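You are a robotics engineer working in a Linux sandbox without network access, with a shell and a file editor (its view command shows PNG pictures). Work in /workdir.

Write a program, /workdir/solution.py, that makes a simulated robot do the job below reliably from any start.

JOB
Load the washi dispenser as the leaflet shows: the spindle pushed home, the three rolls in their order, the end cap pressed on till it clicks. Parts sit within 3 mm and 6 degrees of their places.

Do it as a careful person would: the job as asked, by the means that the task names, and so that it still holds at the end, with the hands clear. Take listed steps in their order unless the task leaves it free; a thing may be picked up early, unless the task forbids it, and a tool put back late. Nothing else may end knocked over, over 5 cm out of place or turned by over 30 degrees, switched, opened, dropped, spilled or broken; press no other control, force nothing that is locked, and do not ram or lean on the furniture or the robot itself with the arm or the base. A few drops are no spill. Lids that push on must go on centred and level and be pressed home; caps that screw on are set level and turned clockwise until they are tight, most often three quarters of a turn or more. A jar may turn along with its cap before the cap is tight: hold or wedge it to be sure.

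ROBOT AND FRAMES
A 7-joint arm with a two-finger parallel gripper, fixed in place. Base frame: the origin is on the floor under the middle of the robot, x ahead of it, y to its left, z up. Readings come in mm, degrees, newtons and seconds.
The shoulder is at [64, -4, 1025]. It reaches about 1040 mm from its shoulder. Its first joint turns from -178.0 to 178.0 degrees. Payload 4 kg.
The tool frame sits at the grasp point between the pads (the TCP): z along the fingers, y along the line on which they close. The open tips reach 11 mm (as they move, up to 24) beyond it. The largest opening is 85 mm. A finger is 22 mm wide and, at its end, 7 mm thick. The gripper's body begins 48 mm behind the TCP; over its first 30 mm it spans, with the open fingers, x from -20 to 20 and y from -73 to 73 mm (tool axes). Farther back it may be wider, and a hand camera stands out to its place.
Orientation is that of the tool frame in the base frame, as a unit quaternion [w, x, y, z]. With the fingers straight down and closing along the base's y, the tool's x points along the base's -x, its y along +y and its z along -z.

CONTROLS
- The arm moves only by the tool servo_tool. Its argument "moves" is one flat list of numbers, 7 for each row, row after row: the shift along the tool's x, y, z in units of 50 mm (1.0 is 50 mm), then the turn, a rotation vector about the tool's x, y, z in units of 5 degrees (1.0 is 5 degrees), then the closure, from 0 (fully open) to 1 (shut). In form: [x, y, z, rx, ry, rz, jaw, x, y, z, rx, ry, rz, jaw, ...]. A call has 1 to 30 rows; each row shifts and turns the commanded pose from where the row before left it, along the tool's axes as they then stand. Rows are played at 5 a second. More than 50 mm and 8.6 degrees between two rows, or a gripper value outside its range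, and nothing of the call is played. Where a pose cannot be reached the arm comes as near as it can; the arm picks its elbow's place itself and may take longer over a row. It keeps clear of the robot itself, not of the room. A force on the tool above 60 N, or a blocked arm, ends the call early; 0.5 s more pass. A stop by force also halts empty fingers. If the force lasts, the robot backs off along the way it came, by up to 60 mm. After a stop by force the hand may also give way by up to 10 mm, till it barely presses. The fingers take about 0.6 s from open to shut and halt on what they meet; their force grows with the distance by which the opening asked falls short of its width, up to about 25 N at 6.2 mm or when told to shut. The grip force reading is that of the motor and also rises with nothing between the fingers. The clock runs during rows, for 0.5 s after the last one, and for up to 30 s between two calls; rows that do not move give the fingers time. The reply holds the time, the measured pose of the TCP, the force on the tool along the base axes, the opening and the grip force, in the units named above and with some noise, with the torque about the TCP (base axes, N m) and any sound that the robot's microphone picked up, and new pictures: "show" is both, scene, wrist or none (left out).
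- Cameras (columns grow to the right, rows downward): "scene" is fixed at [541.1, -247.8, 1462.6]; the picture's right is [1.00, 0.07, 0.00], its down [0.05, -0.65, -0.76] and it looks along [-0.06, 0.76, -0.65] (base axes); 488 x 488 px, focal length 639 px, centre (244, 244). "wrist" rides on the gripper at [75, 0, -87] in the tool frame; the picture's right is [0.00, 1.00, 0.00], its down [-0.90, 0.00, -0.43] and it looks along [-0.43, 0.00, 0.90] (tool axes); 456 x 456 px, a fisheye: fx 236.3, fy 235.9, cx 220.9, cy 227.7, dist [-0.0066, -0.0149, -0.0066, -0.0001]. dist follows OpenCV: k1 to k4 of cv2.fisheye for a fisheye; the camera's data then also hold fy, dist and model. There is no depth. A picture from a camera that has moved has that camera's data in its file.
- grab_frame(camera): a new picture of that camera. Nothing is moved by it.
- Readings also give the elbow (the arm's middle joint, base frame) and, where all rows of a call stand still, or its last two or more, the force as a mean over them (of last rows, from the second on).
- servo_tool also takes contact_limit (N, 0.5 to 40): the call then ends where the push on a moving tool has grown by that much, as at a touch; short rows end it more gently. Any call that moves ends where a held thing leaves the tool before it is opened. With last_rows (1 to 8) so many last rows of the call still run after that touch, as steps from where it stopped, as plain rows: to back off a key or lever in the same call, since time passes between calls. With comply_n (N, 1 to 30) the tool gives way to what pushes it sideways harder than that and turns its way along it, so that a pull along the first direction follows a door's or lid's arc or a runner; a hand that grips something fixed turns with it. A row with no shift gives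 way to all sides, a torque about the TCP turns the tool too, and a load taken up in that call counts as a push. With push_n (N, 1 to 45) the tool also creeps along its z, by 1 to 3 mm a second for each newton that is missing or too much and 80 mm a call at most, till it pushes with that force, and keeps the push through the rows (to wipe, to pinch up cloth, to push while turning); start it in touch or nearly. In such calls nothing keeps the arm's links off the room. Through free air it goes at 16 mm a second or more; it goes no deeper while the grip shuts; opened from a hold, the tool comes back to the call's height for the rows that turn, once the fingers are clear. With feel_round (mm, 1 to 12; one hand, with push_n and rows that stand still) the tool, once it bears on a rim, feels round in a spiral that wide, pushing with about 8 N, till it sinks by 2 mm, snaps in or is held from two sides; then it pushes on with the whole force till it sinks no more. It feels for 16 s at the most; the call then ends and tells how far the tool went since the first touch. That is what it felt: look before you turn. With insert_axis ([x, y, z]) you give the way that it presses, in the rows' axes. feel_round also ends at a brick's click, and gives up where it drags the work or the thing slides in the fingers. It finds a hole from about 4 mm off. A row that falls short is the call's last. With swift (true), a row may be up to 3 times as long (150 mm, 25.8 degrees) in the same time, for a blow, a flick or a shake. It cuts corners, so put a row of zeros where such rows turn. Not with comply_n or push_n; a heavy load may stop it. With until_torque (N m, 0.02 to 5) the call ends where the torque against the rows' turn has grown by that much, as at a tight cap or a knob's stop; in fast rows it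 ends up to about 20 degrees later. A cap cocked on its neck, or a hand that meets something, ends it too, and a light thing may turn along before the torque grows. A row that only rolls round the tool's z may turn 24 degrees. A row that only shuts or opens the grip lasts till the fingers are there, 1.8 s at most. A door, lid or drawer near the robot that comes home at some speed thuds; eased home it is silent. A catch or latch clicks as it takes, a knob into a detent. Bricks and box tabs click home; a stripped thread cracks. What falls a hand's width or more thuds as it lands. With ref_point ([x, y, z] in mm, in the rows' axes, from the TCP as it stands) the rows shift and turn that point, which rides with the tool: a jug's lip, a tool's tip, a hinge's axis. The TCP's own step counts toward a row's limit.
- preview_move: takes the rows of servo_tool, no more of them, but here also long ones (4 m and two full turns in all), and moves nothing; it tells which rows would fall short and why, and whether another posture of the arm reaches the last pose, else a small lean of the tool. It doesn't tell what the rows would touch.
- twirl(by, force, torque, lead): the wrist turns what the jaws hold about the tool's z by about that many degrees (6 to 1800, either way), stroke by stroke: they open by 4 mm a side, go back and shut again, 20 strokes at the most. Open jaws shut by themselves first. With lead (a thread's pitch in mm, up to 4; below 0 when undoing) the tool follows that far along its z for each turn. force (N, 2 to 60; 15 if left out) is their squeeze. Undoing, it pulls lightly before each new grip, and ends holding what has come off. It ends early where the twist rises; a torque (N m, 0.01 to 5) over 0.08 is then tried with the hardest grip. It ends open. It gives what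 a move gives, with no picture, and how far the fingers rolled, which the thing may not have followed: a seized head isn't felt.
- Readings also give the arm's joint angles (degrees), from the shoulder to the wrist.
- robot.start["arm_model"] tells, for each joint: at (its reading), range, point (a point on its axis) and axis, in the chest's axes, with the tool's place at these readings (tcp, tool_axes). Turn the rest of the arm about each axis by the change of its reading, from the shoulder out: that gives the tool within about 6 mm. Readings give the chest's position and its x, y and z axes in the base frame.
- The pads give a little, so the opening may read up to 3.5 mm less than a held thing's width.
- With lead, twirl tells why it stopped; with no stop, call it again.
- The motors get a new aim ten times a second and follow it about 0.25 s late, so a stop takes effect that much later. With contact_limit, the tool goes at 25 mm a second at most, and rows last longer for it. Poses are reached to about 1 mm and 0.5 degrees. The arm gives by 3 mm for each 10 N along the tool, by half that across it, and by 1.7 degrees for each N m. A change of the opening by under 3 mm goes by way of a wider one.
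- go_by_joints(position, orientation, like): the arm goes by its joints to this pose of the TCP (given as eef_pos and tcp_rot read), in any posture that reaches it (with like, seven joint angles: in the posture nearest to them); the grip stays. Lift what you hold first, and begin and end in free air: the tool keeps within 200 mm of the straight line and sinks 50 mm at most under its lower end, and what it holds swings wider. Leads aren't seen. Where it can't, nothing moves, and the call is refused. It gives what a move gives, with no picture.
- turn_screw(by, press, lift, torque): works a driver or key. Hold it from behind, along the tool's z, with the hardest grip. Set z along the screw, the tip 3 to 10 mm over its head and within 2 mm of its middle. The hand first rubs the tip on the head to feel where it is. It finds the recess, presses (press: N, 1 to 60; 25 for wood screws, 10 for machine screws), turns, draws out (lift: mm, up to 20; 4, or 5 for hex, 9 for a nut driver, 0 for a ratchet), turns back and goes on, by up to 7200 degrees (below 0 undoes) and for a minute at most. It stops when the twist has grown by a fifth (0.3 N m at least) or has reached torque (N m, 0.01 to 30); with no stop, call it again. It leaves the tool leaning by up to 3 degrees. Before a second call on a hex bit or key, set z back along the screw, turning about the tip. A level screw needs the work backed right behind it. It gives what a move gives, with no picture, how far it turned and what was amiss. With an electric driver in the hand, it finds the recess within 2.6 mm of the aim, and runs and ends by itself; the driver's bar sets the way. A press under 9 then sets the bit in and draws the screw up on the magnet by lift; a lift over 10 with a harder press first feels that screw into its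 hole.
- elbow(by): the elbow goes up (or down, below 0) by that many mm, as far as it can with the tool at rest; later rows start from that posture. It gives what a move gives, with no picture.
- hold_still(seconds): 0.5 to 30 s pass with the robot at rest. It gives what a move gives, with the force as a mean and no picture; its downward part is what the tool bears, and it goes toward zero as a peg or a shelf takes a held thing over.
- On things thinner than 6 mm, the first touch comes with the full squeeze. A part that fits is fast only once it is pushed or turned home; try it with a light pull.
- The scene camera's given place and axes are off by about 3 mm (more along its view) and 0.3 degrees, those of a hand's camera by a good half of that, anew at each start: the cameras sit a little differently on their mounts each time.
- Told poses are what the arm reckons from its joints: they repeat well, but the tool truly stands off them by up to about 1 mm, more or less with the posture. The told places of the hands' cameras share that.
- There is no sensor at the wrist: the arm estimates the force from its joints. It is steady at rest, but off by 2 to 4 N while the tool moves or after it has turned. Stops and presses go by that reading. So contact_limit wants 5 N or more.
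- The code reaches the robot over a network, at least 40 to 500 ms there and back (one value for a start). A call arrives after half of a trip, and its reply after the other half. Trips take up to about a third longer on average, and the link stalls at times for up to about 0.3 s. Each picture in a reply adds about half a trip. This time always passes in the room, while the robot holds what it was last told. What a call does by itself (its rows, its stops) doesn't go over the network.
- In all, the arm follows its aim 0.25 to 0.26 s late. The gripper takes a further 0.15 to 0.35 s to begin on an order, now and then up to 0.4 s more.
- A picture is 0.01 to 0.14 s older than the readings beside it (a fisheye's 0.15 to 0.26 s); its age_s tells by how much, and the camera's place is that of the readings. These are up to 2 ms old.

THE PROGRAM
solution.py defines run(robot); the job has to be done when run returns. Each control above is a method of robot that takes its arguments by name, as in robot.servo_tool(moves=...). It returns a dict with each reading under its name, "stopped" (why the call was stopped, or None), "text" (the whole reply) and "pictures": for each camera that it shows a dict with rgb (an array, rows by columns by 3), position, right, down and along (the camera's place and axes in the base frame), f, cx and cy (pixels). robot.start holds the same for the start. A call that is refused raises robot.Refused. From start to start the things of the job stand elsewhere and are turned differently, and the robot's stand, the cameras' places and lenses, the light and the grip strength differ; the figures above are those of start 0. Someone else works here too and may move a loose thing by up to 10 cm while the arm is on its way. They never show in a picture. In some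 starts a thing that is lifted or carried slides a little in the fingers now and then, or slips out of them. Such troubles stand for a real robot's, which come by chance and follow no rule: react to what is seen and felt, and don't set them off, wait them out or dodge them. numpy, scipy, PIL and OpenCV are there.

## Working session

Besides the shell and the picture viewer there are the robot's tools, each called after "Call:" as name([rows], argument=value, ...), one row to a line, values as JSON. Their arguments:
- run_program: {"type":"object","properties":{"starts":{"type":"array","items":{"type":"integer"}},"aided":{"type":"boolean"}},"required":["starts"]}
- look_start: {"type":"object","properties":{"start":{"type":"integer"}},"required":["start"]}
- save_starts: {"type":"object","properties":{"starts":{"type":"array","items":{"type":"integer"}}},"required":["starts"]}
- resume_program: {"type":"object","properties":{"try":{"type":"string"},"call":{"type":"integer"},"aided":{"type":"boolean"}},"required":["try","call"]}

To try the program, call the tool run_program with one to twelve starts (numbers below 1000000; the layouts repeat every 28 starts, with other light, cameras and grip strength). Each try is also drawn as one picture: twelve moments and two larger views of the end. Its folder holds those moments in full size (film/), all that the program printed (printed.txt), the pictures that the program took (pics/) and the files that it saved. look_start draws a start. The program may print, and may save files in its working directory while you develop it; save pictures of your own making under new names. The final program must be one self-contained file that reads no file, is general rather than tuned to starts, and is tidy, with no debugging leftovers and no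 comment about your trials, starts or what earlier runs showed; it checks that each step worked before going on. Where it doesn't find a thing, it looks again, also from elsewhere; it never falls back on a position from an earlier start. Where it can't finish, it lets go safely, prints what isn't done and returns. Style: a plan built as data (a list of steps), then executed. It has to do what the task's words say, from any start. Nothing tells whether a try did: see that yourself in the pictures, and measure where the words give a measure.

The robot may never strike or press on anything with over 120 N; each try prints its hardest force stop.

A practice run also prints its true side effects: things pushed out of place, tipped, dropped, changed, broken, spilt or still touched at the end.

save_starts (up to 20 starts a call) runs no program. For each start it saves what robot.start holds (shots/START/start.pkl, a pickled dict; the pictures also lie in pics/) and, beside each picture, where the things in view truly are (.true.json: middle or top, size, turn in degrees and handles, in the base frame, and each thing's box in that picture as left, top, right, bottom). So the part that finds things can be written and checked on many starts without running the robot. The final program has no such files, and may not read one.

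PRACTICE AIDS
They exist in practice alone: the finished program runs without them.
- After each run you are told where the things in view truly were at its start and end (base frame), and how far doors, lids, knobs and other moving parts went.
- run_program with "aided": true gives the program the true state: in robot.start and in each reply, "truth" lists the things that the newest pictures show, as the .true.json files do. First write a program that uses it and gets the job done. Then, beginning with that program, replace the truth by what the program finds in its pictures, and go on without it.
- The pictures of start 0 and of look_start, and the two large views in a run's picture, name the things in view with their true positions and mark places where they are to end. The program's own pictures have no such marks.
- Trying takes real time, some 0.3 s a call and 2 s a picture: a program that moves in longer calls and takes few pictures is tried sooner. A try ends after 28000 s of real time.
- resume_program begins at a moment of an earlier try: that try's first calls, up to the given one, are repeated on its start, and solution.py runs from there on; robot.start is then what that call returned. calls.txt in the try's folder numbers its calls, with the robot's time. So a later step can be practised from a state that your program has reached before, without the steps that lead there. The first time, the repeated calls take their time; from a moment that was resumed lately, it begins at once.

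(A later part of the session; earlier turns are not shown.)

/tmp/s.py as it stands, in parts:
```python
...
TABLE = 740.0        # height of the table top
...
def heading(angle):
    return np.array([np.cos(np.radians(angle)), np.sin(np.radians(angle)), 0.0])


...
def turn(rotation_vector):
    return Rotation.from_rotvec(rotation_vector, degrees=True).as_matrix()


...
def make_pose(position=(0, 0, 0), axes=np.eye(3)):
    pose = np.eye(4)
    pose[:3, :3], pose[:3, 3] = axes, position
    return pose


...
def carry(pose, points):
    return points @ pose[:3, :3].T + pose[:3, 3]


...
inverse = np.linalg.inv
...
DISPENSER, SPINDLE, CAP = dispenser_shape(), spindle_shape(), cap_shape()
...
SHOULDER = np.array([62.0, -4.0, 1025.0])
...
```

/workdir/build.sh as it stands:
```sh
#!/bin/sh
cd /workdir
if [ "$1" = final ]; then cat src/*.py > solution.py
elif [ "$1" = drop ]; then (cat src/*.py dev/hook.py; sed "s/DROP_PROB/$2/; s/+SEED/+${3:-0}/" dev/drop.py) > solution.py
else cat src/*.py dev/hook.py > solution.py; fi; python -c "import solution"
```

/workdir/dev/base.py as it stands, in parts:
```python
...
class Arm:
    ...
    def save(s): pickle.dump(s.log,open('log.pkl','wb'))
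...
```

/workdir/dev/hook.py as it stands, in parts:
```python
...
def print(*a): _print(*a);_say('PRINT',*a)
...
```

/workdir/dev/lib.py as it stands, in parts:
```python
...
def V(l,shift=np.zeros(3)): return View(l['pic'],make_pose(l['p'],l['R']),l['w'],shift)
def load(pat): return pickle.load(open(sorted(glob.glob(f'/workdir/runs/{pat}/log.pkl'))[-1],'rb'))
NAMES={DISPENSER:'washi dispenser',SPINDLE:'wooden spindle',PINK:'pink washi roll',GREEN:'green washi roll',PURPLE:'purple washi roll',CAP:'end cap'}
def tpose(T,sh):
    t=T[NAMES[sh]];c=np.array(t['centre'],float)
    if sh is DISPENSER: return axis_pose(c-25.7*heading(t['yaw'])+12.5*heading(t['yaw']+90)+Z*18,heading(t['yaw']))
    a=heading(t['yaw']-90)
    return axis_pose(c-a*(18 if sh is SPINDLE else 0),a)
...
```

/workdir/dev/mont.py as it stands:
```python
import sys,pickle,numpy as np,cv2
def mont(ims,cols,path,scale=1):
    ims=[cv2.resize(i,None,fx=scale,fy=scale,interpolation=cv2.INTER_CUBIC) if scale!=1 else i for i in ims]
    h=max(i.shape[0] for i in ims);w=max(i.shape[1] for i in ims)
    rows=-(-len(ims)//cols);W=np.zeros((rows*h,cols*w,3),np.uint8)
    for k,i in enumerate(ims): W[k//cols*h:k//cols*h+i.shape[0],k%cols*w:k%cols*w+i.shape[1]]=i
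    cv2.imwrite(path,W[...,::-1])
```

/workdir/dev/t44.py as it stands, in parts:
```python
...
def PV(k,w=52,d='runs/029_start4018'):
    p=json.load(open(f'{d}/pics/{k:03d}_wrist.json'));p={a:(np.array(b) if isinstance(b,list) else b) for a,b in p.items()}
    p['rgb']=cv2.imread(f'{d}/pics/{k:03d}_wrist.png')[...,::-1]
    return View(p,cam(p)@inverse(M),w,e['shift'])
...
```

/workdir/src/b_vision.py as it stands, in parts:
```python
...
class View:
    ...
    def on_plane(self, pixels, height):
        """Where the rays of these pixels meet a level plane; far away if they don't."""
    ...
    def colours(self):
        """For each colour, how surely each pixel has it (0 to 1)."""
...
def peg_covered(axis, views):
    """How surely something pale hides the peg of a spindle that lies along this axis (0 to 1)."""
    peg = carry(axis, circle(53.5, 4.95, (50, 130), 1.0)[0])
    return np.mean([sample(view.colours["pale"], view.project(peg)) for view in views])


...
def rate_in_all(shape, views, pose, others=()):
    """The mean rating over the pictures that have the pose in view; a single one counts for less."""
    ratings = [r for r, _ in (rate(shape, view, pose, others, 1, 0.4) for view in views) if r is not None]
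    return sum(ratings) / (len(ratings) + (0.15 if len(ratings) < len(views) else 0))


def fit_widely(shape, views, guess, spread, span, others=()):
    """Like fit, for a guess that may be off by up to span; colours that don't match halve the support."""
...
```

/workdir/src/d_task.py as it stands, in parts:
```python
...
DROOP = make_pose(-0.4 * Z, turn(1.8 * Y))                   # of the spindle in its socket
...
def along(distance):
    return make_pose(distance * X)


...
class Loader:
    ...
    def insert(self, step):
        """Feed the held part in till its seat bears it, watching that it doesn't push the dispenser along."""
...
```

```bash
cd /workdir && cat > dev/t48.py <<'E'
import sys;sys.path.insert(0,'dev')
from lib import *
SH={s.name:s for s in NAMES}
err={}
for f in sorted(glob.glob('runs/035*/log.pkl')):
    L=pickle.load(open(f,'rb'))
    for k in range(1,len(L)):
        a,b=L[k-1],L[k];c=L[k+1] if k+1<len(L) else b
        if not(a['tag']==b['tag']=='view_dispenser' and not b['held'] and (c is b or c['tag']!='view_dispenser')): continue
        n=b['n'];vs=[V(e,e['shift']) for e in (a,b)];sock=c['poses']['dispenser'];T=b['truth']
        side='tower' if carry(inverse(sock),vs[0].eye)[0]<40 else 'above'
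        e=carry(inverse(tpose(T,DISPENSER)),sock[:3,3]);err.setdefault(side,[]).append(e)
        if n>=3: print(f[14:18],'cap','on ' if n==4 else 'off',side,np.array([peg_covered(sock@along(d)@DROOP,vs) for d in (-2,-1,0,1,2)]))
for s,e in err.items(): print(s,len(e),'socket error',np.mean(e,0),np.std(e,0))
E
python dev/t48.py; grep -h INSPECT runs/035*/dev.txt | grep -v False | sed -E 's/ q \[.*//; s/^ *[0-9.]+ INSPECT//; s/ +/ /g' | tr '\n' ';' | cut -c1-1500
```

```text
4006 cap off tower [0.07 0.08 0.09 0.09 0.17]
4006 cap on  tower [1. 1. 1. 1. 1.]
4010 cap off tower [0.27 0.01 0.   0.   0.09]
4010 cap on  tower [0.93 1.   1.   1.   1.  ]
4018 cap off above [0.06 0.07 0.07 0.08 0.1 ]
4018 cap on  tower [0.46 1.   1.   1.   1.  ]
4022 cap off tower [0.01 0.   0.02 0.01 0.09]
4022 cap on  tower [1. 1. 1. 1. 1.]
4029 cap off tower [0.02 0.01 0.01 0.01 0.  ]
4029 cap on  tower [0.95 1.   1.   1.   1.  ]
tower 23 socket error [-0.12 -0.05 -0.26] [0.33 0.9  0.46]
above 7 socket error [-0.42 -1.13  0.54] [0.74 0.49 0.81]
 spindle [ 1.2 -0.1 -0.1] true [ 1.3 -0. -1. ]; pink roll [ 8.5 -0.4 -0.7] true [ 8.5 -0.2 -1. ]; green roll [23.8 -0.1 -1. ] true [23.8 -0.3 -2. ]; purple roll [38.9 -0.4 -1.6] true [38.5 -1.6 -2. ]; end cap [56.1 -0.6 -2.1] true [56.9 -1.4 -2. ]; spindle [ 1.5 0. -0.2] true [ 0.9 -0.7 -1. ]; pink roll [ 9. 0.1 -0.6] true [ 9.1 -0.7 -1. ]; green roll [23.8 0.4 -1. ] true [23.8 0.4 -2. ]; purple roll [39.6 0.5 -1.6] true [39.9 -0.2 -2. ]; end cap [57.2 0.6 -2. ] true [56.5 0.1 -2. ]; spindle [1.6 0.3 0. ] true [ 0.7 -0.4 -1. ]; pink roll [ 8.9 0.4 -0.8] true [ 7.9 0.3 -1. ]; green roll [24.1 0.3 -1.2] true [23.2 -0.1 -2. ]; purple roll [39.2 0.4 -1.8] true [38.8 0.8 -2. ]; end cap [57.1 0.5 -2.3] true [56.3 0.5 -2. ]; spindle [ 1.1 -0. -0.2] true [ 1.3 0.2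 -1. ]; pink roll [ 8.3 -0. -0.8] true [ 8.5 0.6 -1. ]; green roll [24. -0.1 -1.1] true [24.7 -0. -2. ]; purple roll [38.5 0. -1.7] true [39. 0.2 -2. ]; end cap [55.9 0.1 -2. ] true [56.5 0.1 -2. ]; spindle [ 1.4 -0. -0.1] true [ 1.1 -0.1 -1. ]; pink roll [ 8.6 -0.2 -0.7] true [ 8.8 0.1 -1. ]; green roll [23.7 0.1 -1.1] true [23.6 -0. -2. ]; purple roll [39.3 -0. -1.7] true [39.2 0.4 -2. ]; end cap [56.6 -0.2 -2. ] true [56.2 0.3 -2. ];
```

```bash
cd /workdir && ./build.sh final && cp solution.py final_candidate_2.py && wc -l solution.py && awk 'length>120' solution.py | wc -l && grep -c -E "pickle|truth|_say|open\(" solution.py; diff final_candidate_1.py solution.py | grep -c '^[<>]'
```

```text
1393 solution.py
0
0
12
```

Call:
run_program(starts=[5026,5027,5028,5029,5030,5031,5032,5033,5034,5035,5036,5037])

```text
start 5026: the program ran to its end; ended at 659 s after 290 calls; force stops 0; side effects: none; picture: runs/036_start5026/film.png
truly, at the start (base frame, mm): washi dispenser middle [512.0, 471.0, 780.0], turned 150.0 degrees; wooden spindle middle [728.0, 153.0, 760.0], turned 83.0 degrees; pink washi roll middle [636.0, 445.0, 767.0], turned -128.0 degrees; green washi roll middle [677.0, 279.0, 767.0], turned 47.0 degrees; purple washi roll middle [637.0, 316.0, 767.0], turned 47.0 degrees; end cap middle [679.0, 410.0, 767.0], turned 52.0 degrees; roll rest middle [658.0, 298.0, 745.0], turned -43.0 degrees; spindle rest middle [734.0, 153.0, 745.0], turned -7.0 degrees
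truly, at the end (base frame, mm): washi dispenser middle [453.0, 534.0, 780.0], turned 152.0 degrees; wooden spindle middle [453.0, 520.0, 797.0], turned -111.0 degrees; pink washi roll middle [460.0, 516.0, 797.0], turned -110.0 degrees; purple washi roll middle [636.0, 316.0, 767.0], turned 47.0 degrees; end cap middle [679.0, 410.0, 767.0], turned 53.0 degrees; purple bead middle [327.0, 602.0, 757.0], turned -45.0 degrees; gold spacer middle [295.0, 634.0, 754.0], turned -45.0 degrees; heart bead middle [262.0, 667.0, 760.0], turned -45.0 degrees; green bead middle [334.0, 674.0, 757.0], turned -45.0 degrees; knurled end knob middle [367.0, 641.0, 758.0], turned -135.0 degrees; bead board middle [315.0, 654.0, 748.0], turned -45.0 degrees; gold spacer middle [302.0, 706.0, 754.0], turned -45.0 degrees; marble pen holder middle [219.0, 771.0, 762.0], turned -45.0 degrees; leaflet middle [363.0, 915.0, 883.0], turned -45.0 degrees; leaflet middle [677.0, 591.0, 883.0], turned -45.0 degrees; pen barrel middle [95.0, 874.0, 761.0], turned 135.0 degrees
green roll: the arm did not get there (stopped in row 2: the held thing left the tool; the commanded pose is now the measured one)
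green roll: the green roll is nowhere to be seen
green roll: the green roll is nowhere to be seen
green roll: the green roll is nowhere to be seen
green roll: the green roll is nowhere to be seen
green roll: the green roll is nowhere to be seen
green roll: the green roll is nowhere to be seen
green roll: the green roll is nowhere to be seen
Not loaded: green roll, purple roll, end cap

start 5027: the program ran to its end; ended at 445 s after 225 calls; force stops 0; side effects: none; picture: runs/036_start5027/film.png
truly, at the start (base frame, mm): washi dispenser middle [435.0, 496.0, 780.0], turned -168.0 degrees; wooden spindle middle [647.0, 161.0, 760.0], turned 34.0 degrees; pink washi roll middle [585.0, 419.0, 767.0], turned -144.0 degrees; green washi roll middle [534.0, 305.0, 767.0], turned 21.0 degrees; purple washi roll middle [515.0, 357.0, 767.0], turned 21.0 degrees; end cap middle [616.0, 373.0, 767.0], turned 35.0 degrees; spindle rest middle [651.0, 156.0, 745.0], turned -56.0 degrees; roll rest middle [526.0, 332.0, 745.0], turned -69.0 degrees
truly, at the end (base frame, mm): washi dispenser middle [436.0, 496.0, 780.0], turned -168.0 degrees; wooden spindle middle [445.0, 485.0, 797.0], turned 38.0 degrees; pink washi roll middle [455.0, 487.0, 797.0], turned -70.0 degrees; green washi roll middle [440.0, 484.0, 796.0], turned 89.0 degrees; purple washi roll middle [425.0, 481.0, 796.0], turned 100.0 degrees; end cap middle [408.0, 477.0, 796.0], turned 89.0 degrees; roll rest middle [527.0, 332.0, 745.0], turned -69.0 degrees; purple bead middle [292.0, 566.0, 757.0], turned -45.0 degrees; knurled end knob middle [332.0, 606.0, 758.0], turned -135.0 degrees; roll rest middle [601.0, 396.0, 745.0], turned -55.0 degrees; gold spacer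 middle [259.0, 599.0, 754.0], turned -45.0 degrees; leaflet middle [650.0, 529.0, 883.0], turned -42.0 degrees; bead board middle [279.0, 619.0, 748.0], turned -45.0 degrees; green bead middle [299.0, 639.0, 757.0], turned -45.0 degrees; heart bead middle [227.0, 631.0, 760.0], turned -45.0 degrees; gold spacer middle [266.0, 671.0, 754.0], turned -45.0 degrees
purple roll: the arm did not get there (stopped in row 12: the held thing left the tool; the commanded pose is now the measured one)
The dispenser is loaded.

start 5028: the program ran to its end; ended at 304 s after 171 calls; force stops 0; side effects: none; picture: runs/036_start5028/film.png
truly, at the start (base frame, mm): washi dispenser middle [399.0, 429.0, 780.0], turned 1.0 degrees; wooden spindle middle [617.0, 97.0, 760.0], turned 75.0 degrees; pink washi roll middle [577.0, 314.0, 767.0], turned -122.0 degrees; green washi roll middle [560.0, 212.0, 767.0], turned 34.0 degrees; purple washi roll middle [529.0, 258.0, 767.0], turned 34.0 degrees; end cap middle [623.0, 284.0, 767.0], turned 58.0 degrees; purple bead middle [257.0, 531.0, 757.0], turned -45.0 degrees; gold spacer middle [224.0, 564.0, 754.0], turned -45.0 degrees; heart bead middle [192.0, 596.0, 760.0], turned -45.0 degrees; knurled end knob middle [296.0, 571.0, 758.0], turned -135.0 degrees; bead board middle [244.0, 583.0, 748.0], turned -45.0 degrees; green bead middle [264.0, 603.0, 757.0], turned -45.0 degrees; gold spacer middle [231.0, 636.0, 754.0], turned -45.0 degrees; marble pen holder middle [148.0, 700.0, 762.0], turned -45.0 degrees
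truly, at the end (base frame, mm): washi dispenser middle [398.0, 429.0, 780.0], turned 2.0 degrees; wooden spindle middle [391.0, 442.0, 797.0], turned -166.0 degrees; pink washi roll middle [381.0, 441.0, 797.0], turned -114.0 degrees; green washi roll middle [396.0, 442.0, 796.0], turned 133.0 degrees; purple washi roll middle [411.0, 442.0, 795.0], turned 140.0 degrees; end cap middle [428.0, 443.0, 796.0], turned 141.0 degrees; leaflet middle [619.0, 483.0, 883.0], turned -50.0 degrees; roll rest middle [600.0, 299.0, 745.0], turned -32.0 degrees; roll rest middle [545.0, 235.0, 745.0], turned -57.0 degrees; knurled end knob middle [296.0, 571.0, 758.0], turned -135.0 degrees; purple bead middle [257.0, 531.0, 757.0], turned -45.0 degrees; green bead middle [264.0, 603.0, 757.0], turned -45.0 degrees; spindle rest middle [622.0, 96.0, 745.0], turned -15.0 degrees; gold spacer middle [224.0, 564.0, 754.0], turned -45.0 degrees; bead board middle [244.0, 583.0, 748.0], turned -45.0 degrees; heart bead middle [192.0, 596.0, 760.0], turned -45.0 degrees
The dispenser is loaded.

start 5029: the program ran to its end; ended at 527 s after 272 calls; force stops 0; side effects: none; picture: runs/036_start5029/film.png
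truly, at the start (base frame, mm): washi dispenser middle [509.0, 368.0, 780.0], turned 6.0 degrees; wooden spindle middle [833.0, 207.0, 760.0], turned 11.0 degrees; pink washi roll middle [600.0, 288.0, 767.0], turned -110.0 degrees; green washi roll middle [589.0, 134.0, 767.0], turned 10.0 degrees; purple washi roll middle [579.0, 188.0, 767.0], turned 10.0 degrees; end cap middle [651.0, 268.0, 767.0], turned 70.0 degrees; roll rest middle [585.0, 161.0, 745.0], turned -80.0 degrees; roll rest middle [626.0, 278.0, 745.0], turned -20.0 degrees
truly, at the end (base frame, mm): washi dispenser middle [497.0, 368.0, 780.0], turned 14.0 degrees; pink washi roll middle [478.0, 376.0, 797.0], turned -83.0 degrees; green washi roll middle [493.0, 380.0, 796.0], turned 128.0 degrees; purple washi roll middle [507.0, 384.0, 796.0], turned 121.0 degrees; end cap middle [524.0, 388.0, 796.0], turned -92.0 degrees; leaflet middle [675.0, 451.0, 883.0], turned -46.0 degrees; roll rest middle [625.0, 277.0, 745.0], turned -20.0 degrees; roll rest middle [585.0, 161.0, 745.0], turned -80.0 degrees; spindle rest middle [834.0, 201.0, 745.0], turned -79.0 degrees; knurled end knob middle [332.0, 535.0, 758.0], turned -135.0 degrees; purple bead middle [292.0, 496.0, 757.0], turned -45.0 degrees; green bead middle [299.0, 568.0, 757.0], turned -45.0 degrees; bead board middle [279.0, 548.0, 748.0], turned -45.0 degrees; gold spacer middle [260.0, 528.0, 754.0], turned -45.0 degrees
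spindle: the fingers missed it
spindle: it did not stay on the dispenser
end cap: it sits badly in the fingers
The dispenser is loaded.

start 5030: the program ran to its end; ended at 295 s after 180 calls; force stops 0; side effects: none; picture: runs/036_start5030/film.png
truly, at the start (base frame, mm): washi dispenser middle [427.0, 422.0, 780.0], turned -66.0 degrees; wooden spindle middle [696.0, 132.0, 760.0], turned 25.0 degrees; pink washi roll middle [639.0, 309.0, 767.0], turned -130.0 degrees; green washi roll middle [608.0, 216.0, 767.0], turned 31.0 degrees; purple washi roll middle [579.0, 263.0, 767.0], turned 31.0 degrees; end cap middle [680.0, 272.0, 767.0], turned 49.0 degrees; purple bead middle [327.0, 531.0, 757.0], turned -45.0 degrees; gold spacer middle [295.0, 564.0, 754.0], turned -45.0 degrees; heart bead middle [262.0, 596.0, 760.0], turned -45.0 degrees; bead board middle [315.0, 583.0, 748.0], turned -45.0 degrees; knurled end knob middle [367.0, 571.0, 758.0], turned -135.0 degrees; green bead middle [334.0, 603.0, 757.0], turned -45.0 degrees; gold spacer middle [302.0, 636.0, 754.0], turned -45.0 degrees; marble pen holder middle [219.0, 700.0, 762.0], turned -45.0 degrees
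truly, at the end (base frame, mm): washi dispenser middle [427.0, 422.0, 780.0], turned -66.0 degrees; wooden spindle middle [435.0, 433.0, 797.0], turned 32.0 degrees; pink washi roll middle [431.0, 442.0, 796.0], turned -166.0 degrees; green washi roll middle [438.0, 428.0, 796.0], turned 32.0 degrees; purple washi roll middle [443.0, 414.0, 796.0], turned 48.0 degrees; end cap middle [450.0, 398.0, 796.0], turned 50.0 degrees; purple bead middle [327.0, 531.0, 757.0], turned -45.0 degrees; roll rest middle [594.0, 240.0, 745.0], turned -58.0 degrees; knurled end knob middle [367.0, 571.0, 758.0], turned -135.0 degrees; gold spacer middle [295.0, 564.0, 754.0], turned -45.0 degrees; roll rest middle [659.0, 290.0, 745.0], turned -40.0 degrees; leaflet middle [668.0, 501.0, 883.0], turned -41.0 degrees; bead board middle [315.0, 583.0, 748.0], turned -45.0 degrees; green bead middle [334.0, 603.0, 757.0], turned -45.0 degrees; heart bead middle [262.0, 596.0, 760.0], turned -45.0 degrees; spindle rest middle [699.0, 127.0, 745.0], turned -65.0 degrees
The dispenser is loaded.

start 5031: the program ran to its end; ended at 338 s after 182 calls; force stops 0; side effects: none; picture: runs/036_start5031/film.png
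truly, at the start (base frame, mm): washi dispenser middle [466.0, 418.0, 780.0], turned -58.0 degrees; wooden spindle middle [756.0, 269.0, 760.0], turned 65.0 degrees; pink washi roll middle [610.0, 380.0, 767.0], turned -141.0 degrees; green washi roll middle [590.0, 230.0, 767.0], turned 25.0 degrees; purple washi roll middle [567.0, 280.0, 767.0], turned 25.0 degrees; end cap middle [643.0, 336.0, 767.0], turned 38.0 degrees; roll rest middle [579.0, 256.0, 745.0], turned -65.0 degrees; roll rest middle [626.0, 358.0, 745.0], turned -51.0 degrees
truly, at the end (base frame, mm): washi dispenser middle [466.0, 418.0, 780.0], turned -58.0 degrees; wooden spindle middle [474.0, 430.0, 797.0], turned -153.0 degrees; pink washi roll middle [468.0, 439.0, 797.0], turned -160.0 degrees; green washi roll middle [476.0, 426.0, 796.0], turned 68.0 degrees; purple washi roll middle [484.0, 413.0, 795.0], turned 110.0 degrees; end cap middle [493.0, 398.0, 796.0], turned 84.0 degrees; roll rest middle [578.0, 256.0, 745.0], turned -66.0 degrees; roll rest middle [627.0, 359.0, 745.0], turned -51.0 degrees; leaflet middle [628.0, 556.0, 883.0], turned -49.0 degrees; purple bead middle [292.0, 566.0, 757.0], turned -45.0 degrees; knurled end knob middle [332.0, 606.0, 758.0], turned -135.0 degrees; spindle rest middle [762.0, 267.0, 745.0], turned -25.0 degrees; gold spacer middle [259.0, 599.0, 754.0], turned -45.0 degrees; bead board middle [279.0, 619.0, 748.0], turned -45.0 degrees; green bead middle [299.0, 639.0, 757.0], turned -45.0 degrees; heart bead middle [227.0, 631.0, 760.0], turned -45.0 degrees
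The dispenser is loaded.

start 5032: the program ran to its end; ended at 318 s after 181 calls; force stops 0; side effects: none; picture: runs/036_start5032/film.png
truly, at the start (base frame, mm): washi dispenser middle [561.0, 324.0, 780.0], turned 170.0 degrees; wooden spindle middle [807.0, 176.0, 760.0], turned 64.0 degrees; pink washi roll middle [654.0, 225.0, 767.0], turned -130.0 degrees; green washi roll middle [573.0, 134.0, 767.0], turned 53.0 degrees; purple washi roll middle [529.0, 167.0, 767.0], turned 53.0 degrees; end cap middle [695.0, 189.0, 767.0], turned 50.0 degrees; roll rest middle [551.0, 152.0, 745.0], turned -37.0 degrees; leaflet middle [672.0, 451.0, 883.0], turned -46.0 degrees; roll rest middle [674.0, 207.0, 745.0], turned -40.0 degrees; purple bead middle [327.0, 460.0, 757.0], turned -45.0 degrees; knurled end knob middle [367.0, 500.0, 758.0], turned -135.0 degrees; gold spacer middle [295.0, 493.0, 754.0], turned -45.0 degrees; green bead middle [334.0, 533.0, 757.0], turned -45.0 degrees; spindle rest middle [813.0, 174.0, 745.0], turned -25.0 degrees; bead board middle [315.0, 513.0, 748.0], turned -45.0 degrees; heart bead middle [262.0, 525.0, 760.0], turned -45.0 degrees
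truly, at the end (base frame, mm): washi dispenser middle [561.0, 324.0, 780.0], turned 170.0 degrees; wooden spindle middle [566.0, 310.0, 797.0], turned 74.0 degrees; pink washi roll middle [575.0, 309.0, 797.0], turned -36.0 degrees; green washi roll middle [561.0, 311.0, 796.0], turned 72.0 degrees; purple washi roll middle [545.0, 314.0, 796.0], turned 71.0 degrees; end cap middle [529.0, 317.0, 796.0], turned -66.0 degrees; roll rest middle [675.0, 208.0, 745.0], turned -41.0 degrees; roll rest middle [552.0, 153.0, 745.0], turned -37.0 degrees; leaflet middle [672.0, 451.0, 883.0], turned -46.0 degrees; spindle rest middle [813.0, 174.0, 745.0], turned -25.0 degrees; purple bead middle [327.0, 460.0, 757.0], turned -45.0 degrees; knurled end knob middle [367.0, 500.0, 758.0], turned -135.0 degrees; green bead middle [334.0, 533.0, 757.0], turned -45.0 degrees; gold spacer middle [295.0, 493.0, 754.0], turned -45.0 degrees; bead board middle [315.0, 513.0, 748.0], turned -45.0 degrees
The dispenser is loaded.

start 5033: the program ran to its end; ended at 303 s after 176 calls; force stops 0; side effects: none; picture: runs/036_start5033/film.png
truly, at the start (base frame, mm): washi dispenser middle [481.0, 311.0, 780.0], turned 125.0 degrees; wooden spindle middle [668.0, 84.0, 760.0], turned 34.0 degrees; pink washi roll middle [635.0, 231.0, 767.0], turned -149.0 degrees; green washi roll middle [599.0, 142.0, 767.0], turned 66.0 degrees; purple washi roll middle [549.0, 164.0, 767.0], turned 66.0 degrees; end cap middle [662.0, 183.0, 767.0], turned 30.0 degrees; roll rest middle [574.0, 154.0, 745.0], turned -24.0 degrees; roll rest middle [648.0, 207.0, 745.0], turned -59.0 degrees; leaflet middle [613.0, 439.0, 883.0], turned -42.0 degrees; spindle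 rest middle [672.0, 80.0, 745.0], turned -56.0 degrees
truly, at the end (base frame, mm): washi dispenser middle [481.0, 310.0, 780.0], turned 125.0 degrees; wooden spindle middle [475.0, 298.0, 797.0], turned -31.0 degrees; pink washi roll middle [481.0, 289.0, 797.0], turned -137.0 degrees; green washi roll middle [472.0, 302.0, 796.0], turned -31.0 degrees; purple washi roll middle [463.0, 314.0, 795.0], turned -20.0 degrees; end cap middle [453.0, 328.0, 796.0], turned 22.0 degrees; roll rest middle [574.0, 152.0, 745.0], turned -24.0 degrees; roll rest middle [648.0, 206.0, 745.0], turned -59.0 degrees; leaflet middle [613.0, 439.0, 883.0], turned -42.0 degrees; spindle rest middle [672.0, 80.0, 745.0], turned -56.0 degrees; purple bead middle [257.0, 460.0, 757.0], turned -45.0 degrees; knurled end knob middle [296.0, 500.0, 758.0], turned -135.0 degrees; bead board middle [244.0, 513.0, 748.0], turned -45.0 degrees
The dispenser is loaded.

start 5034: the program ran to its end; ended at 344 s after 185 calls; force stops 0; side effects: none; picture: runs/036_start5034/film.png
truly, at the start (base frame, mm): washi dispenser middle [430.0, 505.0, 780.0], turned 120.0 degrees; wooden spindle middle [633.0, 232.0, 760.0], turned 38.0 degrees; pink washi roll middle [654.0, 320.0, 767.0], turned -122.0 degrees; green washi roll middle [508.0, 280.0, 767.0], turned 43.0 degrees; purple washi roll middle [471.0, 320.0, 767.0], turned 43.0 degrees; end cap middle [700.0, 290.0, 767.0], turned 58.0 degrees; purple bead middle [292.0, 566.0, 757.0], turned -45.0 degrees; heart bead middle [227.0, 631.0, 760.0], turned -45.0 degrees; gold spacer middle [259.0, 599.0, 754.0], turned -45.0 degrees; bead board middle [279.0, 619.0, 748.0], turned -45.0 degrees; green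 bead middle [299.0, 639.0, 757.0], turned -45.0 degrees; knurled end knob middle [332.0, 606.0, 758.0], turned -135.0 degrees; gold spacer middle [266.0, 671.0, 754.0], turned -45.0 degrees; marble pen holder middle [184.0, 735.0, 762.0], turned -45.0 degrees
truly, at the end (base frame, mm): washi dispenser middle [431.0, 501.0, 780.0], turned 122.0 degrees; wooden spindle middle [424.0, 489.0, 797.0], turned -136.0 degrees; pink washi roll middle [429.0, 481.0, 796.0], turned -136.0 degrees; green washi roll middle [422.0, 494.0, 796.0], turned 24.0 degrees; purple washi roll middle [414.0, 507.0, 796.0], turned 24.0 degrees; end cap middle [405.0, 521.0, 796.0], turned 18.0 degrees; roll rest middle [491.0, 301.0, 745.0], turned -47.0 degrees; purple bead middle [292.0, 566.0, 757.0], turned -45.0 degrees; knurled end knob middle [332.0, 606.0, 758.0], turned -135.0 degrees; gold spacer middle [259.0, 599.0, 754.0], turned -45.0 degrees; bead board middle [279.0, 619.0, 748.0], turned -45.0 degrees; green bead middle [299.0, 639.0, 757.0], turned -45.0 degrees; leaflet middle [659.0, 539.0, 883.0], turned -46.0 degrees; heart bead middle [227.0, 631.0, 760.0], turned -45.0 degrees; gold spacer middle [266.0, 671.0, 754.0], turned -45.0 degrees; roll rest middle [677.0, 306.0, 745.0], turned -33.0 degrees
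The dispenser is loaded.

start 5035: the program ran to its end; ended at 350 s after 179 calls; force stops 0; side effects: none; picture: runs/036_start5035/film.png
truly, at the start (base frame, mm): washi dispenser middle [575.0, 355.0, 780.0], turned 176.0 degrees; wooden spindle middle [722.0, 95.0, 760.0], turned 43.0 degrees; pink washi roll middle [685.0, 293.0, 767.0], turned -148.0 degrees; green washi roll middle [662.0, 192.0, 767.0], turned 57.0 degrees; purple washi roll middle [616.0, 222.0, 767.0], turned 57.0 degrees; end cap middle [713.0, 246.0, 767.0], turned 32.0 degrees; roll rest middle [640.0, 208.0, 745.0], turned -33.0 degrees; roll rest middle [699.0, 269.0, 745.0], turned -58.0 degrees; leaflet middle [693.0, 486.0, 883.0], turned -48.0 degrees; spindle rest middle [727.0, 91.0, 745.0], turned -47.0 degrees; purple bead middle [327.0, 531.0, 757.0], turned -45.0 degrees; knurled end knob middle [367.0, 571.0, 758.0], turned -135.0 degrees; gold spacer middle [295.0, 564.0, 754.0], turned -45.0 degrees; bead board middle [315.0, 583.0, 748.0], turned -45.0 degrees; green bead middle [334.0, 603.0, 757.0], turned -45.0 degrees
truly, at the end (base frame, mm): washi dispenser middle [575.0, 355.0, 780.0], turned 176.0 degrees; pink washi roll middle [591.0, 341.0, 797.0], turned -81.0 degrees; green washi roll middle [576.0, 342.0, 796.0], turned 74.0 degrees; purple washi roll middle [561.0, 343.0, 796.0], turned 65.0 degrees; end cap middle [544.0, 345.0, 796.0], turned -74.0 degrees; roll rest middle [640.0, 208.0, 745.0], turned -33.0 degrees; roll rest middle [699.0, 269.0, 745.0], turned -58.0 degrees; leaflet middle [693.0, 486.0, 883.0], turned -48.0 degrees; spindle rest middle [727.0, 91.0, 745.0], turned -47.0 degrees; purple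 bead middle [327.0, 531.0, 757.0], turned -45.0 degrees; knurled end knob middle [367.0, 571.0, 758.0], turned -135.0 degrees; gold spacer middle [295.0, 564.0, 754.0], turned -45.0 degrees; bead board middle [315.0, 583.0, 748.0], turned -45.0 degrees; green bead middle [334.0, 603.0, 757.0], turned -45.0 degrees; heart bead middle [262.0, 596.0, 760.0], turned -45.0 degrees; gold spacer middle [302.0, 636.0, 754.0], turned -45.0 degrees
The dispenser is loaded.

start 5036: the program ran to its end; ended at 331 s after 182 calls; force stops 0; side effects: none; picture: runs/036_start5036/film.png
truly, at the start (base frame, mm): washi dispenser middle [513.0, 315.0, 780.0], turned -147.0 degrees; wooden spindle middle [765.0, 138.0, 760.0], turned 46.0 degrees; pink washi roll middle [663.0, 243.0, 767.0], turned -151.0 degrees; green washi roll middle [664.0, 52.0, 767.0], turned 41.0 degrees; purple washi roll middle [628.0, 93.0, 767.0], turned 41.0 degrees; end cap middle [688.0, 194.0, 767.0], turned 29.0 degrees; roll rest middle [647.0, 73.0, 745.0], turned -49.0 degrees; roll rest middle [675.0, 218.0, 745.0], turned -61.0 degrees
truly, at the end (base frame, mm): washi dispenser middle [513.0, 315.0, 780.0], turned -147.0 degrees; pink washi roll middle [534.0, 314.0, 796.0], turned -51.0 degrees; green washi roll middle [521.0, 306.0, 796.0], turned 96.0 degrees; purple washi roll middle [509.0, 297.0, 796.0], turned 106.0 degrees; end cap middle [494.0, 288.0, 796.0], turned 111.0 degrees; roll rest middle [674.0, 218.0, 745.0], turned -61.0 degrees; roll rest middle [646.0, 72.0, 745.0], turned -49.0 degrees; leaflet middle [688.0, 401.0, 883.0], turned -48.0 degrees; purple bead middle [363.0, 425.0, 757.0], turned -45.0 degrees; knurled end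 knob middle [402.0, 465.0, 758.0], turned -135.0 degrees; spindle rest middle [770.0, 134.0, 745.0], turned -44.0 degrees; gold spacer middle [330.0, 458.0, 754.0], turned -45.0 degrees; bead board middle [350.0, 477.0, 748.0], turned -45.0 degrees; green bead middle [370.0, 497.0, 757.0], turned -45.0 degrees; heart bead middle [298.0, 490.0, 760.0], turned -45.0 degrees; gold spacer middle [337.0, 530.0, 754.0], turned -45.0 degrees
The dispenser is loaded.

start 5037: the program ran to its end; ended at 416 s after 213 calls; force stops 0; side effects: none; picture: runs/036_start5037/film.png
truly, at the start (base frame, mm): washi dispenser middle [483.0, 359.0, 780.0], turned -118.0 degrees; wooden spindle middle [671.0, 129.0, 760.0], turned 55.0 degrees; pink washi roll middle [679.0, 295.0, 767.0], turned -140.0 degrees; green washi roll middle [604.0, 234.0, 767.0], turned 81.0 degrees; purple washi roll middle [550.0, 243.0, 767.0], turned 81.0 degrees; end cap middle [713.0, 251.0, 767.0], turned 39.0 degrees; heart bead middle [262.0, 596.0, 760.0], turned -45.0 degrees; purple bead middle [327.0, 531.0, 757.0], turned -45.0 degrees; gold spacer middle [295.0, 564.0, 754.0], turned -45.0 degrees; bead board middle [315.0, 583.0, 748.0], turned -45.0 degrees; green bead middle [334.0, 603.0, 757.0], turned -45.0 degrees; knurled end knob middle [367.0, 571.0, 758.0], turned -135.0 degrees; gold spacer middle [302.0, 636.0, 754.0], turned -45.0 degrees; marble pen holder middle [219.0, 700.0, 762.0], turned -45.0 degrees
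truly, at the end (base frame, mm): washi dispenser middle [483.0, 359.0, 780.0], turned -118.0 degrees; wooden spindle middle [497.0, 359.0, 797.0], turned 20.0 degrees; pink washi roll middle [502.0, 368.0, 796.0], turned 147.0 degrees; green washi roll middle [495.0, 355.0, 796.0], turned 22.0 degrees; purple washi roll middle [488.0, 341.0, 796.0], turned 144.0 degrees; end cap middle [480.0, 326.0, 796.0], turned -16.0 degrees; purple bead middle [327.0, 531.0, 757.0], turned -45.0 degrees; knurled end knob middle [367.0, 571.0, 758.0], turned -135.0 degrees; leaflet middle [705.0, 440.0, 883.0], turned -45.0 degrees; gold spacer middle [295.0, 564.0, 754.0], turned -45.0 degrees; green bead middle [334.0, 603.0, 757.0], turned -45.0 degrees; bead board middle [315.0, 583.0, 748.0], turned -45.0 degrees; roll rest middle [577.0, 237.0, 745.0], turned -9.0 degrees; heart bead middle [262.0, 596.0, 760.0], turned -45.0 degrees; gold spacer middle [302.0, 636.0, 754.0], turned -45.0 degrees; roll rest middle [696.0, 273.0, 745.0], turned -50.0 degrees
pink roll: it is 2.7 mm off its place
green roll: it is 2.5 mm off its place
The dispenser is loaded.
```

```bash
cd /workdir && cat > dev/m.py <<'E'
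import glob, cv2, numpy as np,sys
def mont(d,lo,hi,out,cols=6,S=260):
    ims=[]
    for f in sorted(glob.glob(d+'/pics/*wrist.png')):
        k=int(f.split('/')[-1][:3])
        if lo<=k<=hi:
            im=cv2.resize(cv2.imread(f)[0:400,28:428],(S,S),interpolation=cv2.INTER_AREA)
            cv2.putText(im,str(k),(5,22),0,0.7,(0,255,255),2); ims.append(im)
    while len(ims)%cols: ims.append(np.zeros_like(ims[0]))
    cv2.imwrite(out,np.vstack([np.hstack(ims[i:i+cols]) for i in range(0,len(ims),cols)]))
if __name__=='__main__': mont(sys.argv[1],int(sys.argv[2]),int(sys.argv[3]),sys.argv[4])
E
ls runs/036_start5026/pics | grep wrist.png | cut -c1-3 | sed -n 20,48p | tr '\n' ' '; python dev/m.py runs/036_start5026 98 158 v/a.png
```

```text
081 086 088 097 100 102 105 120 122 124 127 129 131 133 136 139 141 143 145 148 150 152 155 157 159 162 164 166 168 
```

View /workdir/v/a.png

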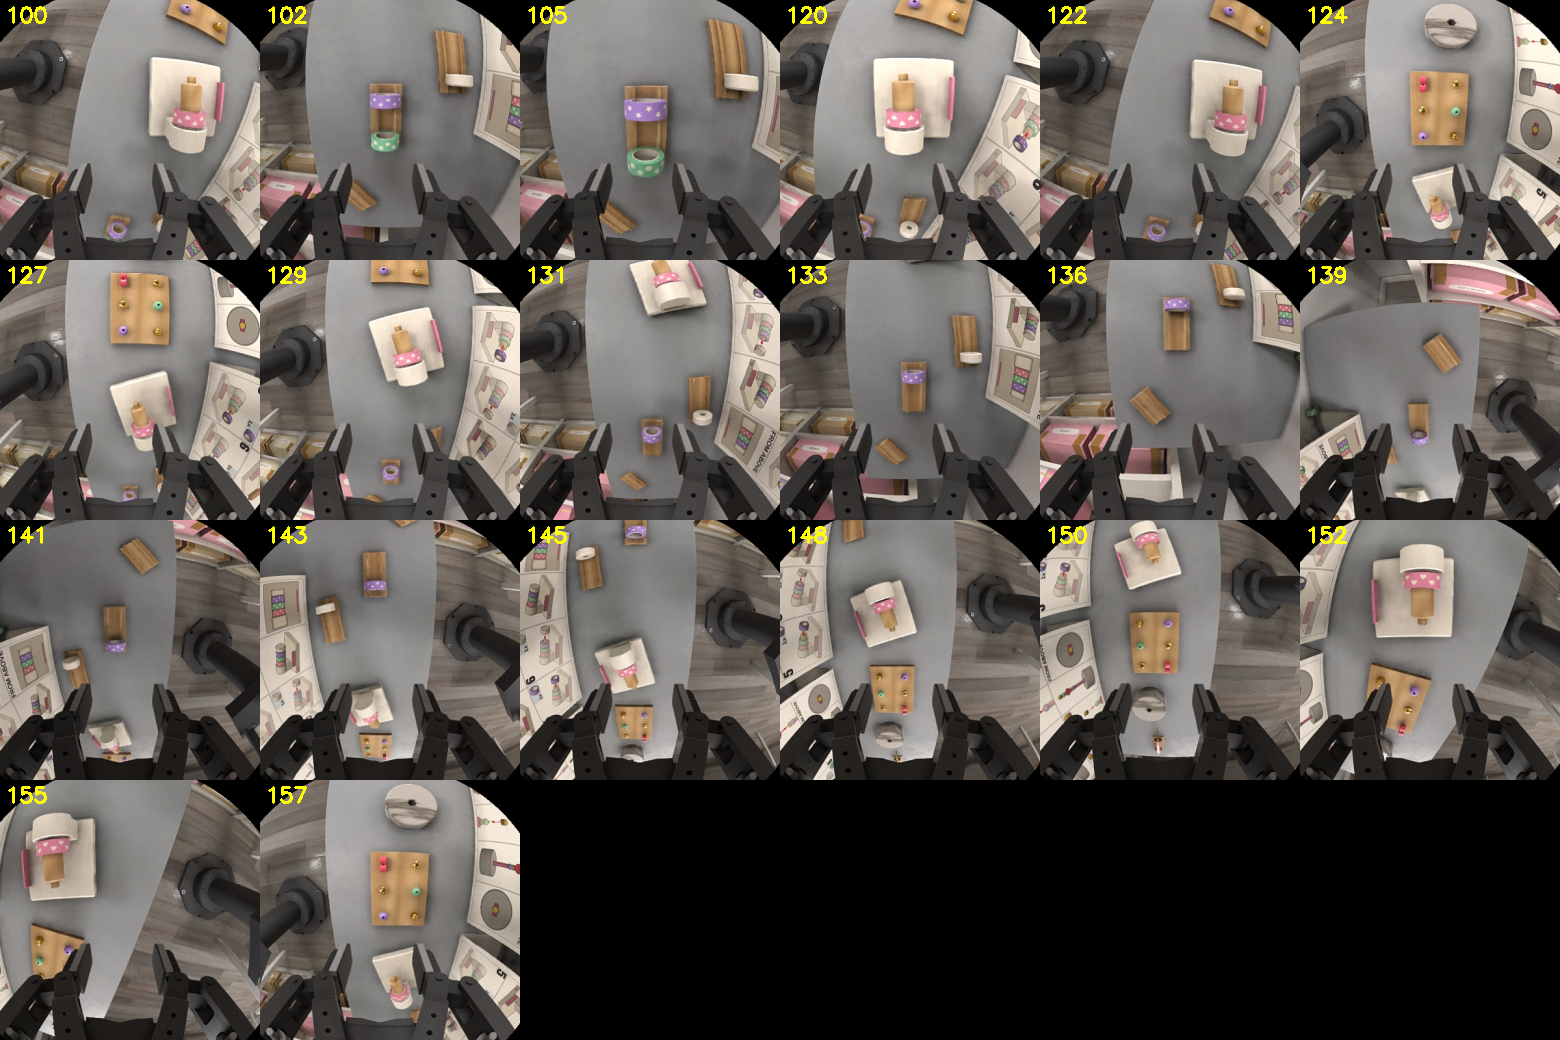

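```bash
cd /workdir && cat > dev/t49.py <<'E'
import sys;sys.path.insert(0,'dev')
from t44 import *
v=PV(139,d='runs/036_start5026')
g=v.colours['green'][200:270,20:80];y,x=np.unravel_index(cv2.GaussianBlur(g,(0,0),3).argmax(),g.shape)
p=v.on_plane(np.array([[x+20.,y+200.]]),TABLE+15)[0]
print((x+20,y+200),p,'behind front edge',p@heading(45)-555,'from shoulder',np.linalg.norm(p-SHOULDER))
cv2.imwrite('v/b.png',cv2.resize(np.clip(v.rgb[170:310,0:160,::-1]*1.6,0,255).astype(np.uint8),None,fx=3,fy=3,interpolation=cv2.INTER_CUBIC))
E
python dev/t49.py; python dev/m.py runs/036_start5029 15 125 v/a.png
```

```text
(np.int64(46), np.int64(235)) [895.36 512.11 755.  ] behind front edge 440.2314381570991 from shoulder 1016.7403868834659
```

View /workdir/v/b.png

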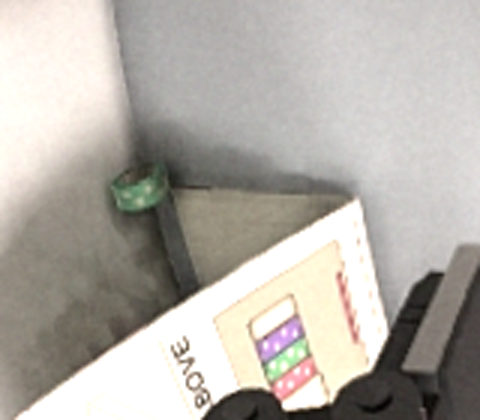

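View /workdir/v/a.png

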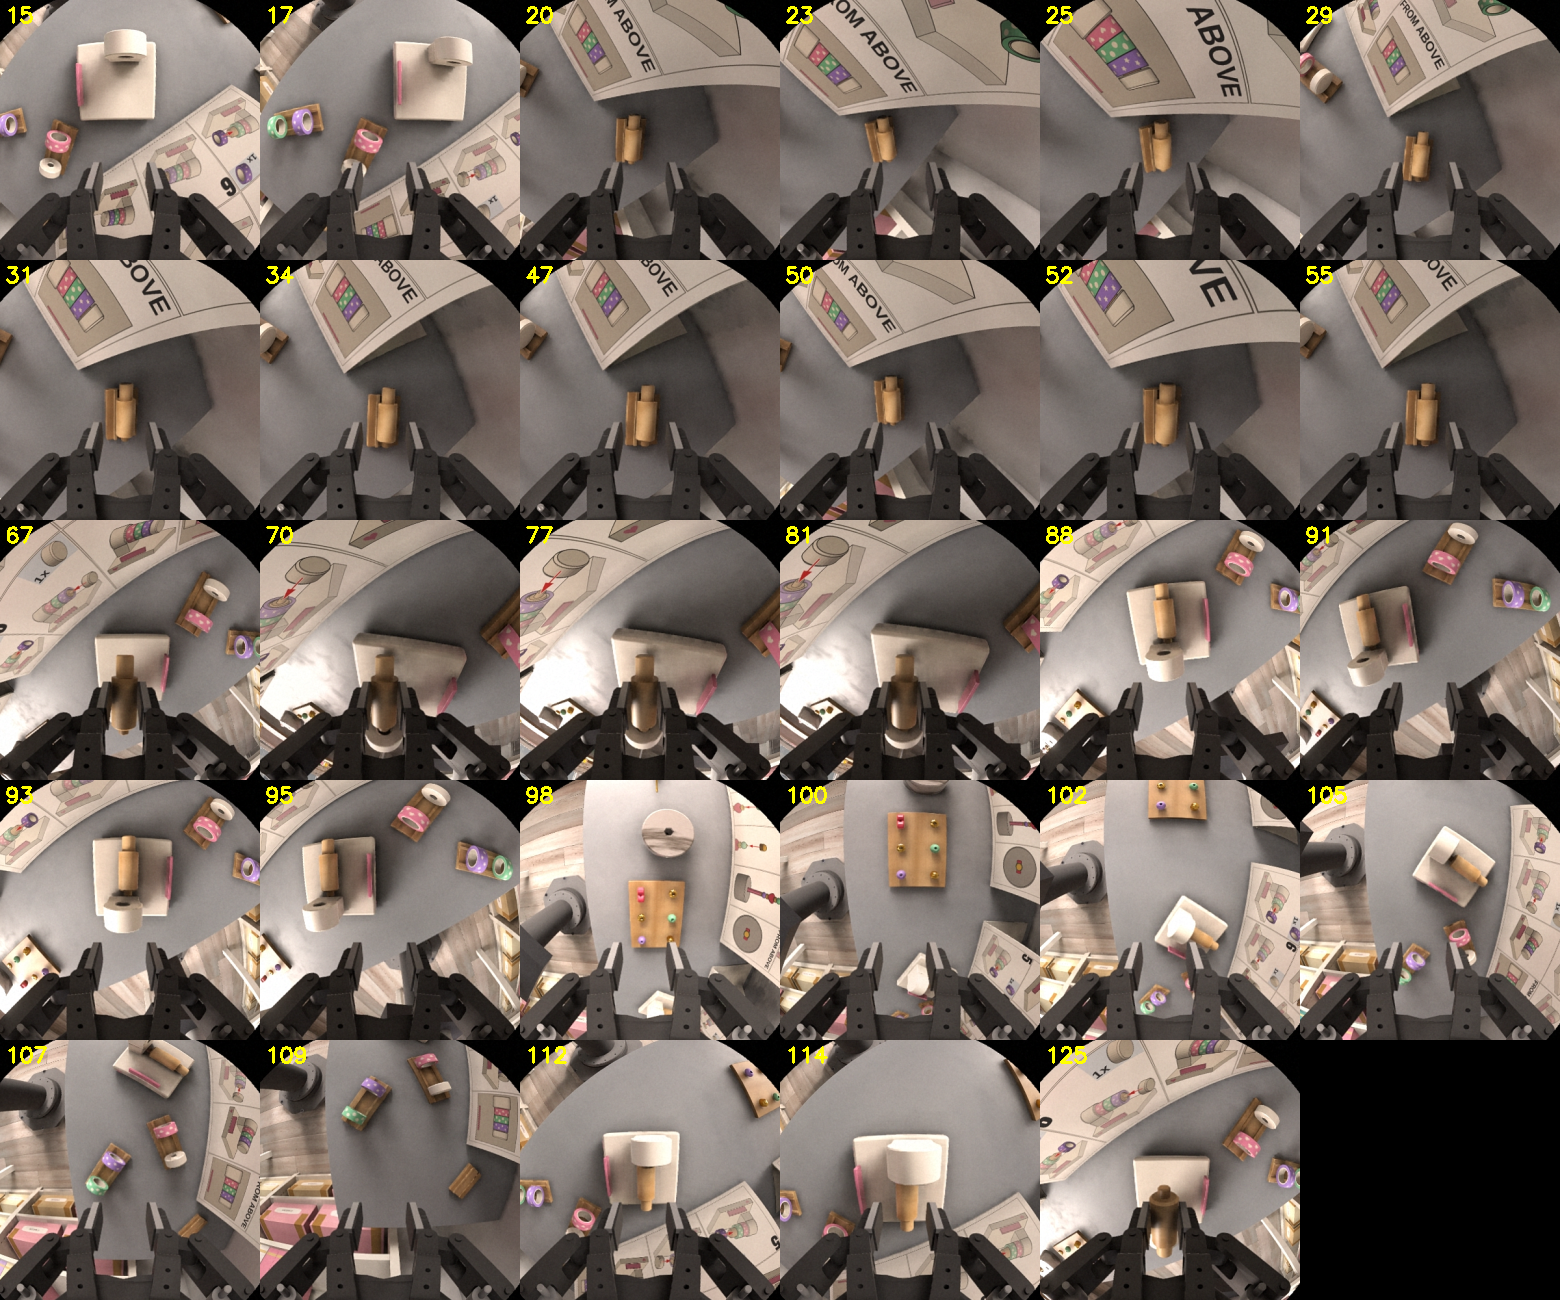

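```bash
cd /workdir && cat > dev/t50.py <<'E'
import sys;sys.path.insert(0,'dev')
from t44 import *
from multiprocessing import Pool
FLIP=make_pose(46*X,turn(180*Z))
def both(v,true,others=()):
    out=[]
    for g in (true,true@FLIP):
        p,s=fit_widely(SPINDLE,[v],g,(5,5,3,.01,1,5),(4,4,8,0,0,0),others)
        out+=[s,rate_in_all(SPINDLE,[v],p,others)]
    return out
def job(f):
    out=[]
    for e in pickle.load(open(f,'rb')):
        if e['tag']=='pick' and e['n']==0 and not e['held'] and 'spindle' in e['poses']:
            v=V(e,e['shift']);out.append(both(v,e['poses']['spindle'])+[v.tool[2,3],int(f[5:8]),int(f.split('start')[1].split('/')[0])])
    return out
if __name__=='__main__':
    T={'wooden spindle':dict(centre=(833,207,760),yaw=11)}
    for k in (20,23,25,29,31,34,47,50,52,55):
        v=PV(k,38,'runs/036_start5029');print(k,np.array(both(v,tpose(T,SPINDLE))),'z %.0f'%v.tool[2,3])
    fs=[f for f in sorted(glob.glob('runs/*/log.pkl')) if int(f[5:8])>=22]
    with Pool(2) as p: A=np.array([x for o in p.map(job,fs) for x in o])
    np.save('/tmp/flip.npy',A)
    for name,d in (('sup',A[:,0]-A[:,2]),('rate',A[:,1]-A[:,3]),('both',A[:,1]-A[:,3]+(A[:,0]-A[:,2])/2)):
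        print(name,len(A),np.percentile(d,[0,2,10,50,100]),'wrong',(d<0).sum())
    print(A[np.argsort(A[:,1]-A[:,3]+(A[:,0]-A[:,2])/2)[:5]])
E
python dev/t50.py
```

```text
20 [0.83 0.59 0.69 0.35] z 875
23 [0.82 0.58 0.68 0.36] z 876
25 [0.89 0.66 0.66 0.43] z 838
29 [0.91 0.63 0.73 0.4 ] z 876
31 [0.82 0.66 0.67 0.39] z 835
34 [0.86 0.67 0.71 0.43] z 836
47 [0.94 0.72 0.76 0.48] z 832
50 [0.81 0.64 0.64 0.39] z 875
52 [0.81 0.63 0.68 0.38] z 815
55 [0.89 0.72 0.79 0.49] z 829
sup 117 [-0.27 -0.02  0.06  0.18  0.33] wrong 3
rate 117 [-0.12  0.05  0.07  0.21  0.28] wrong 1
both 117 [-0.25  0.07  0.11  0.29  0.41] wrong 1
[[   0.34    0.38    0.61    0.5   873.8    35.   4010.  ]
 [   0.46    0.41    0.51    0.36  876.5    26.   3030.  ]
 [   0.64    0.48    0.68    0.38  813.2    23.     64.  ]
 [   0.7     0.53    0.67    0.47  814.7    24.   1022.  ]
 [   0.62    0.51    0.5     0.48  874.3    23.     61.  ]]
```

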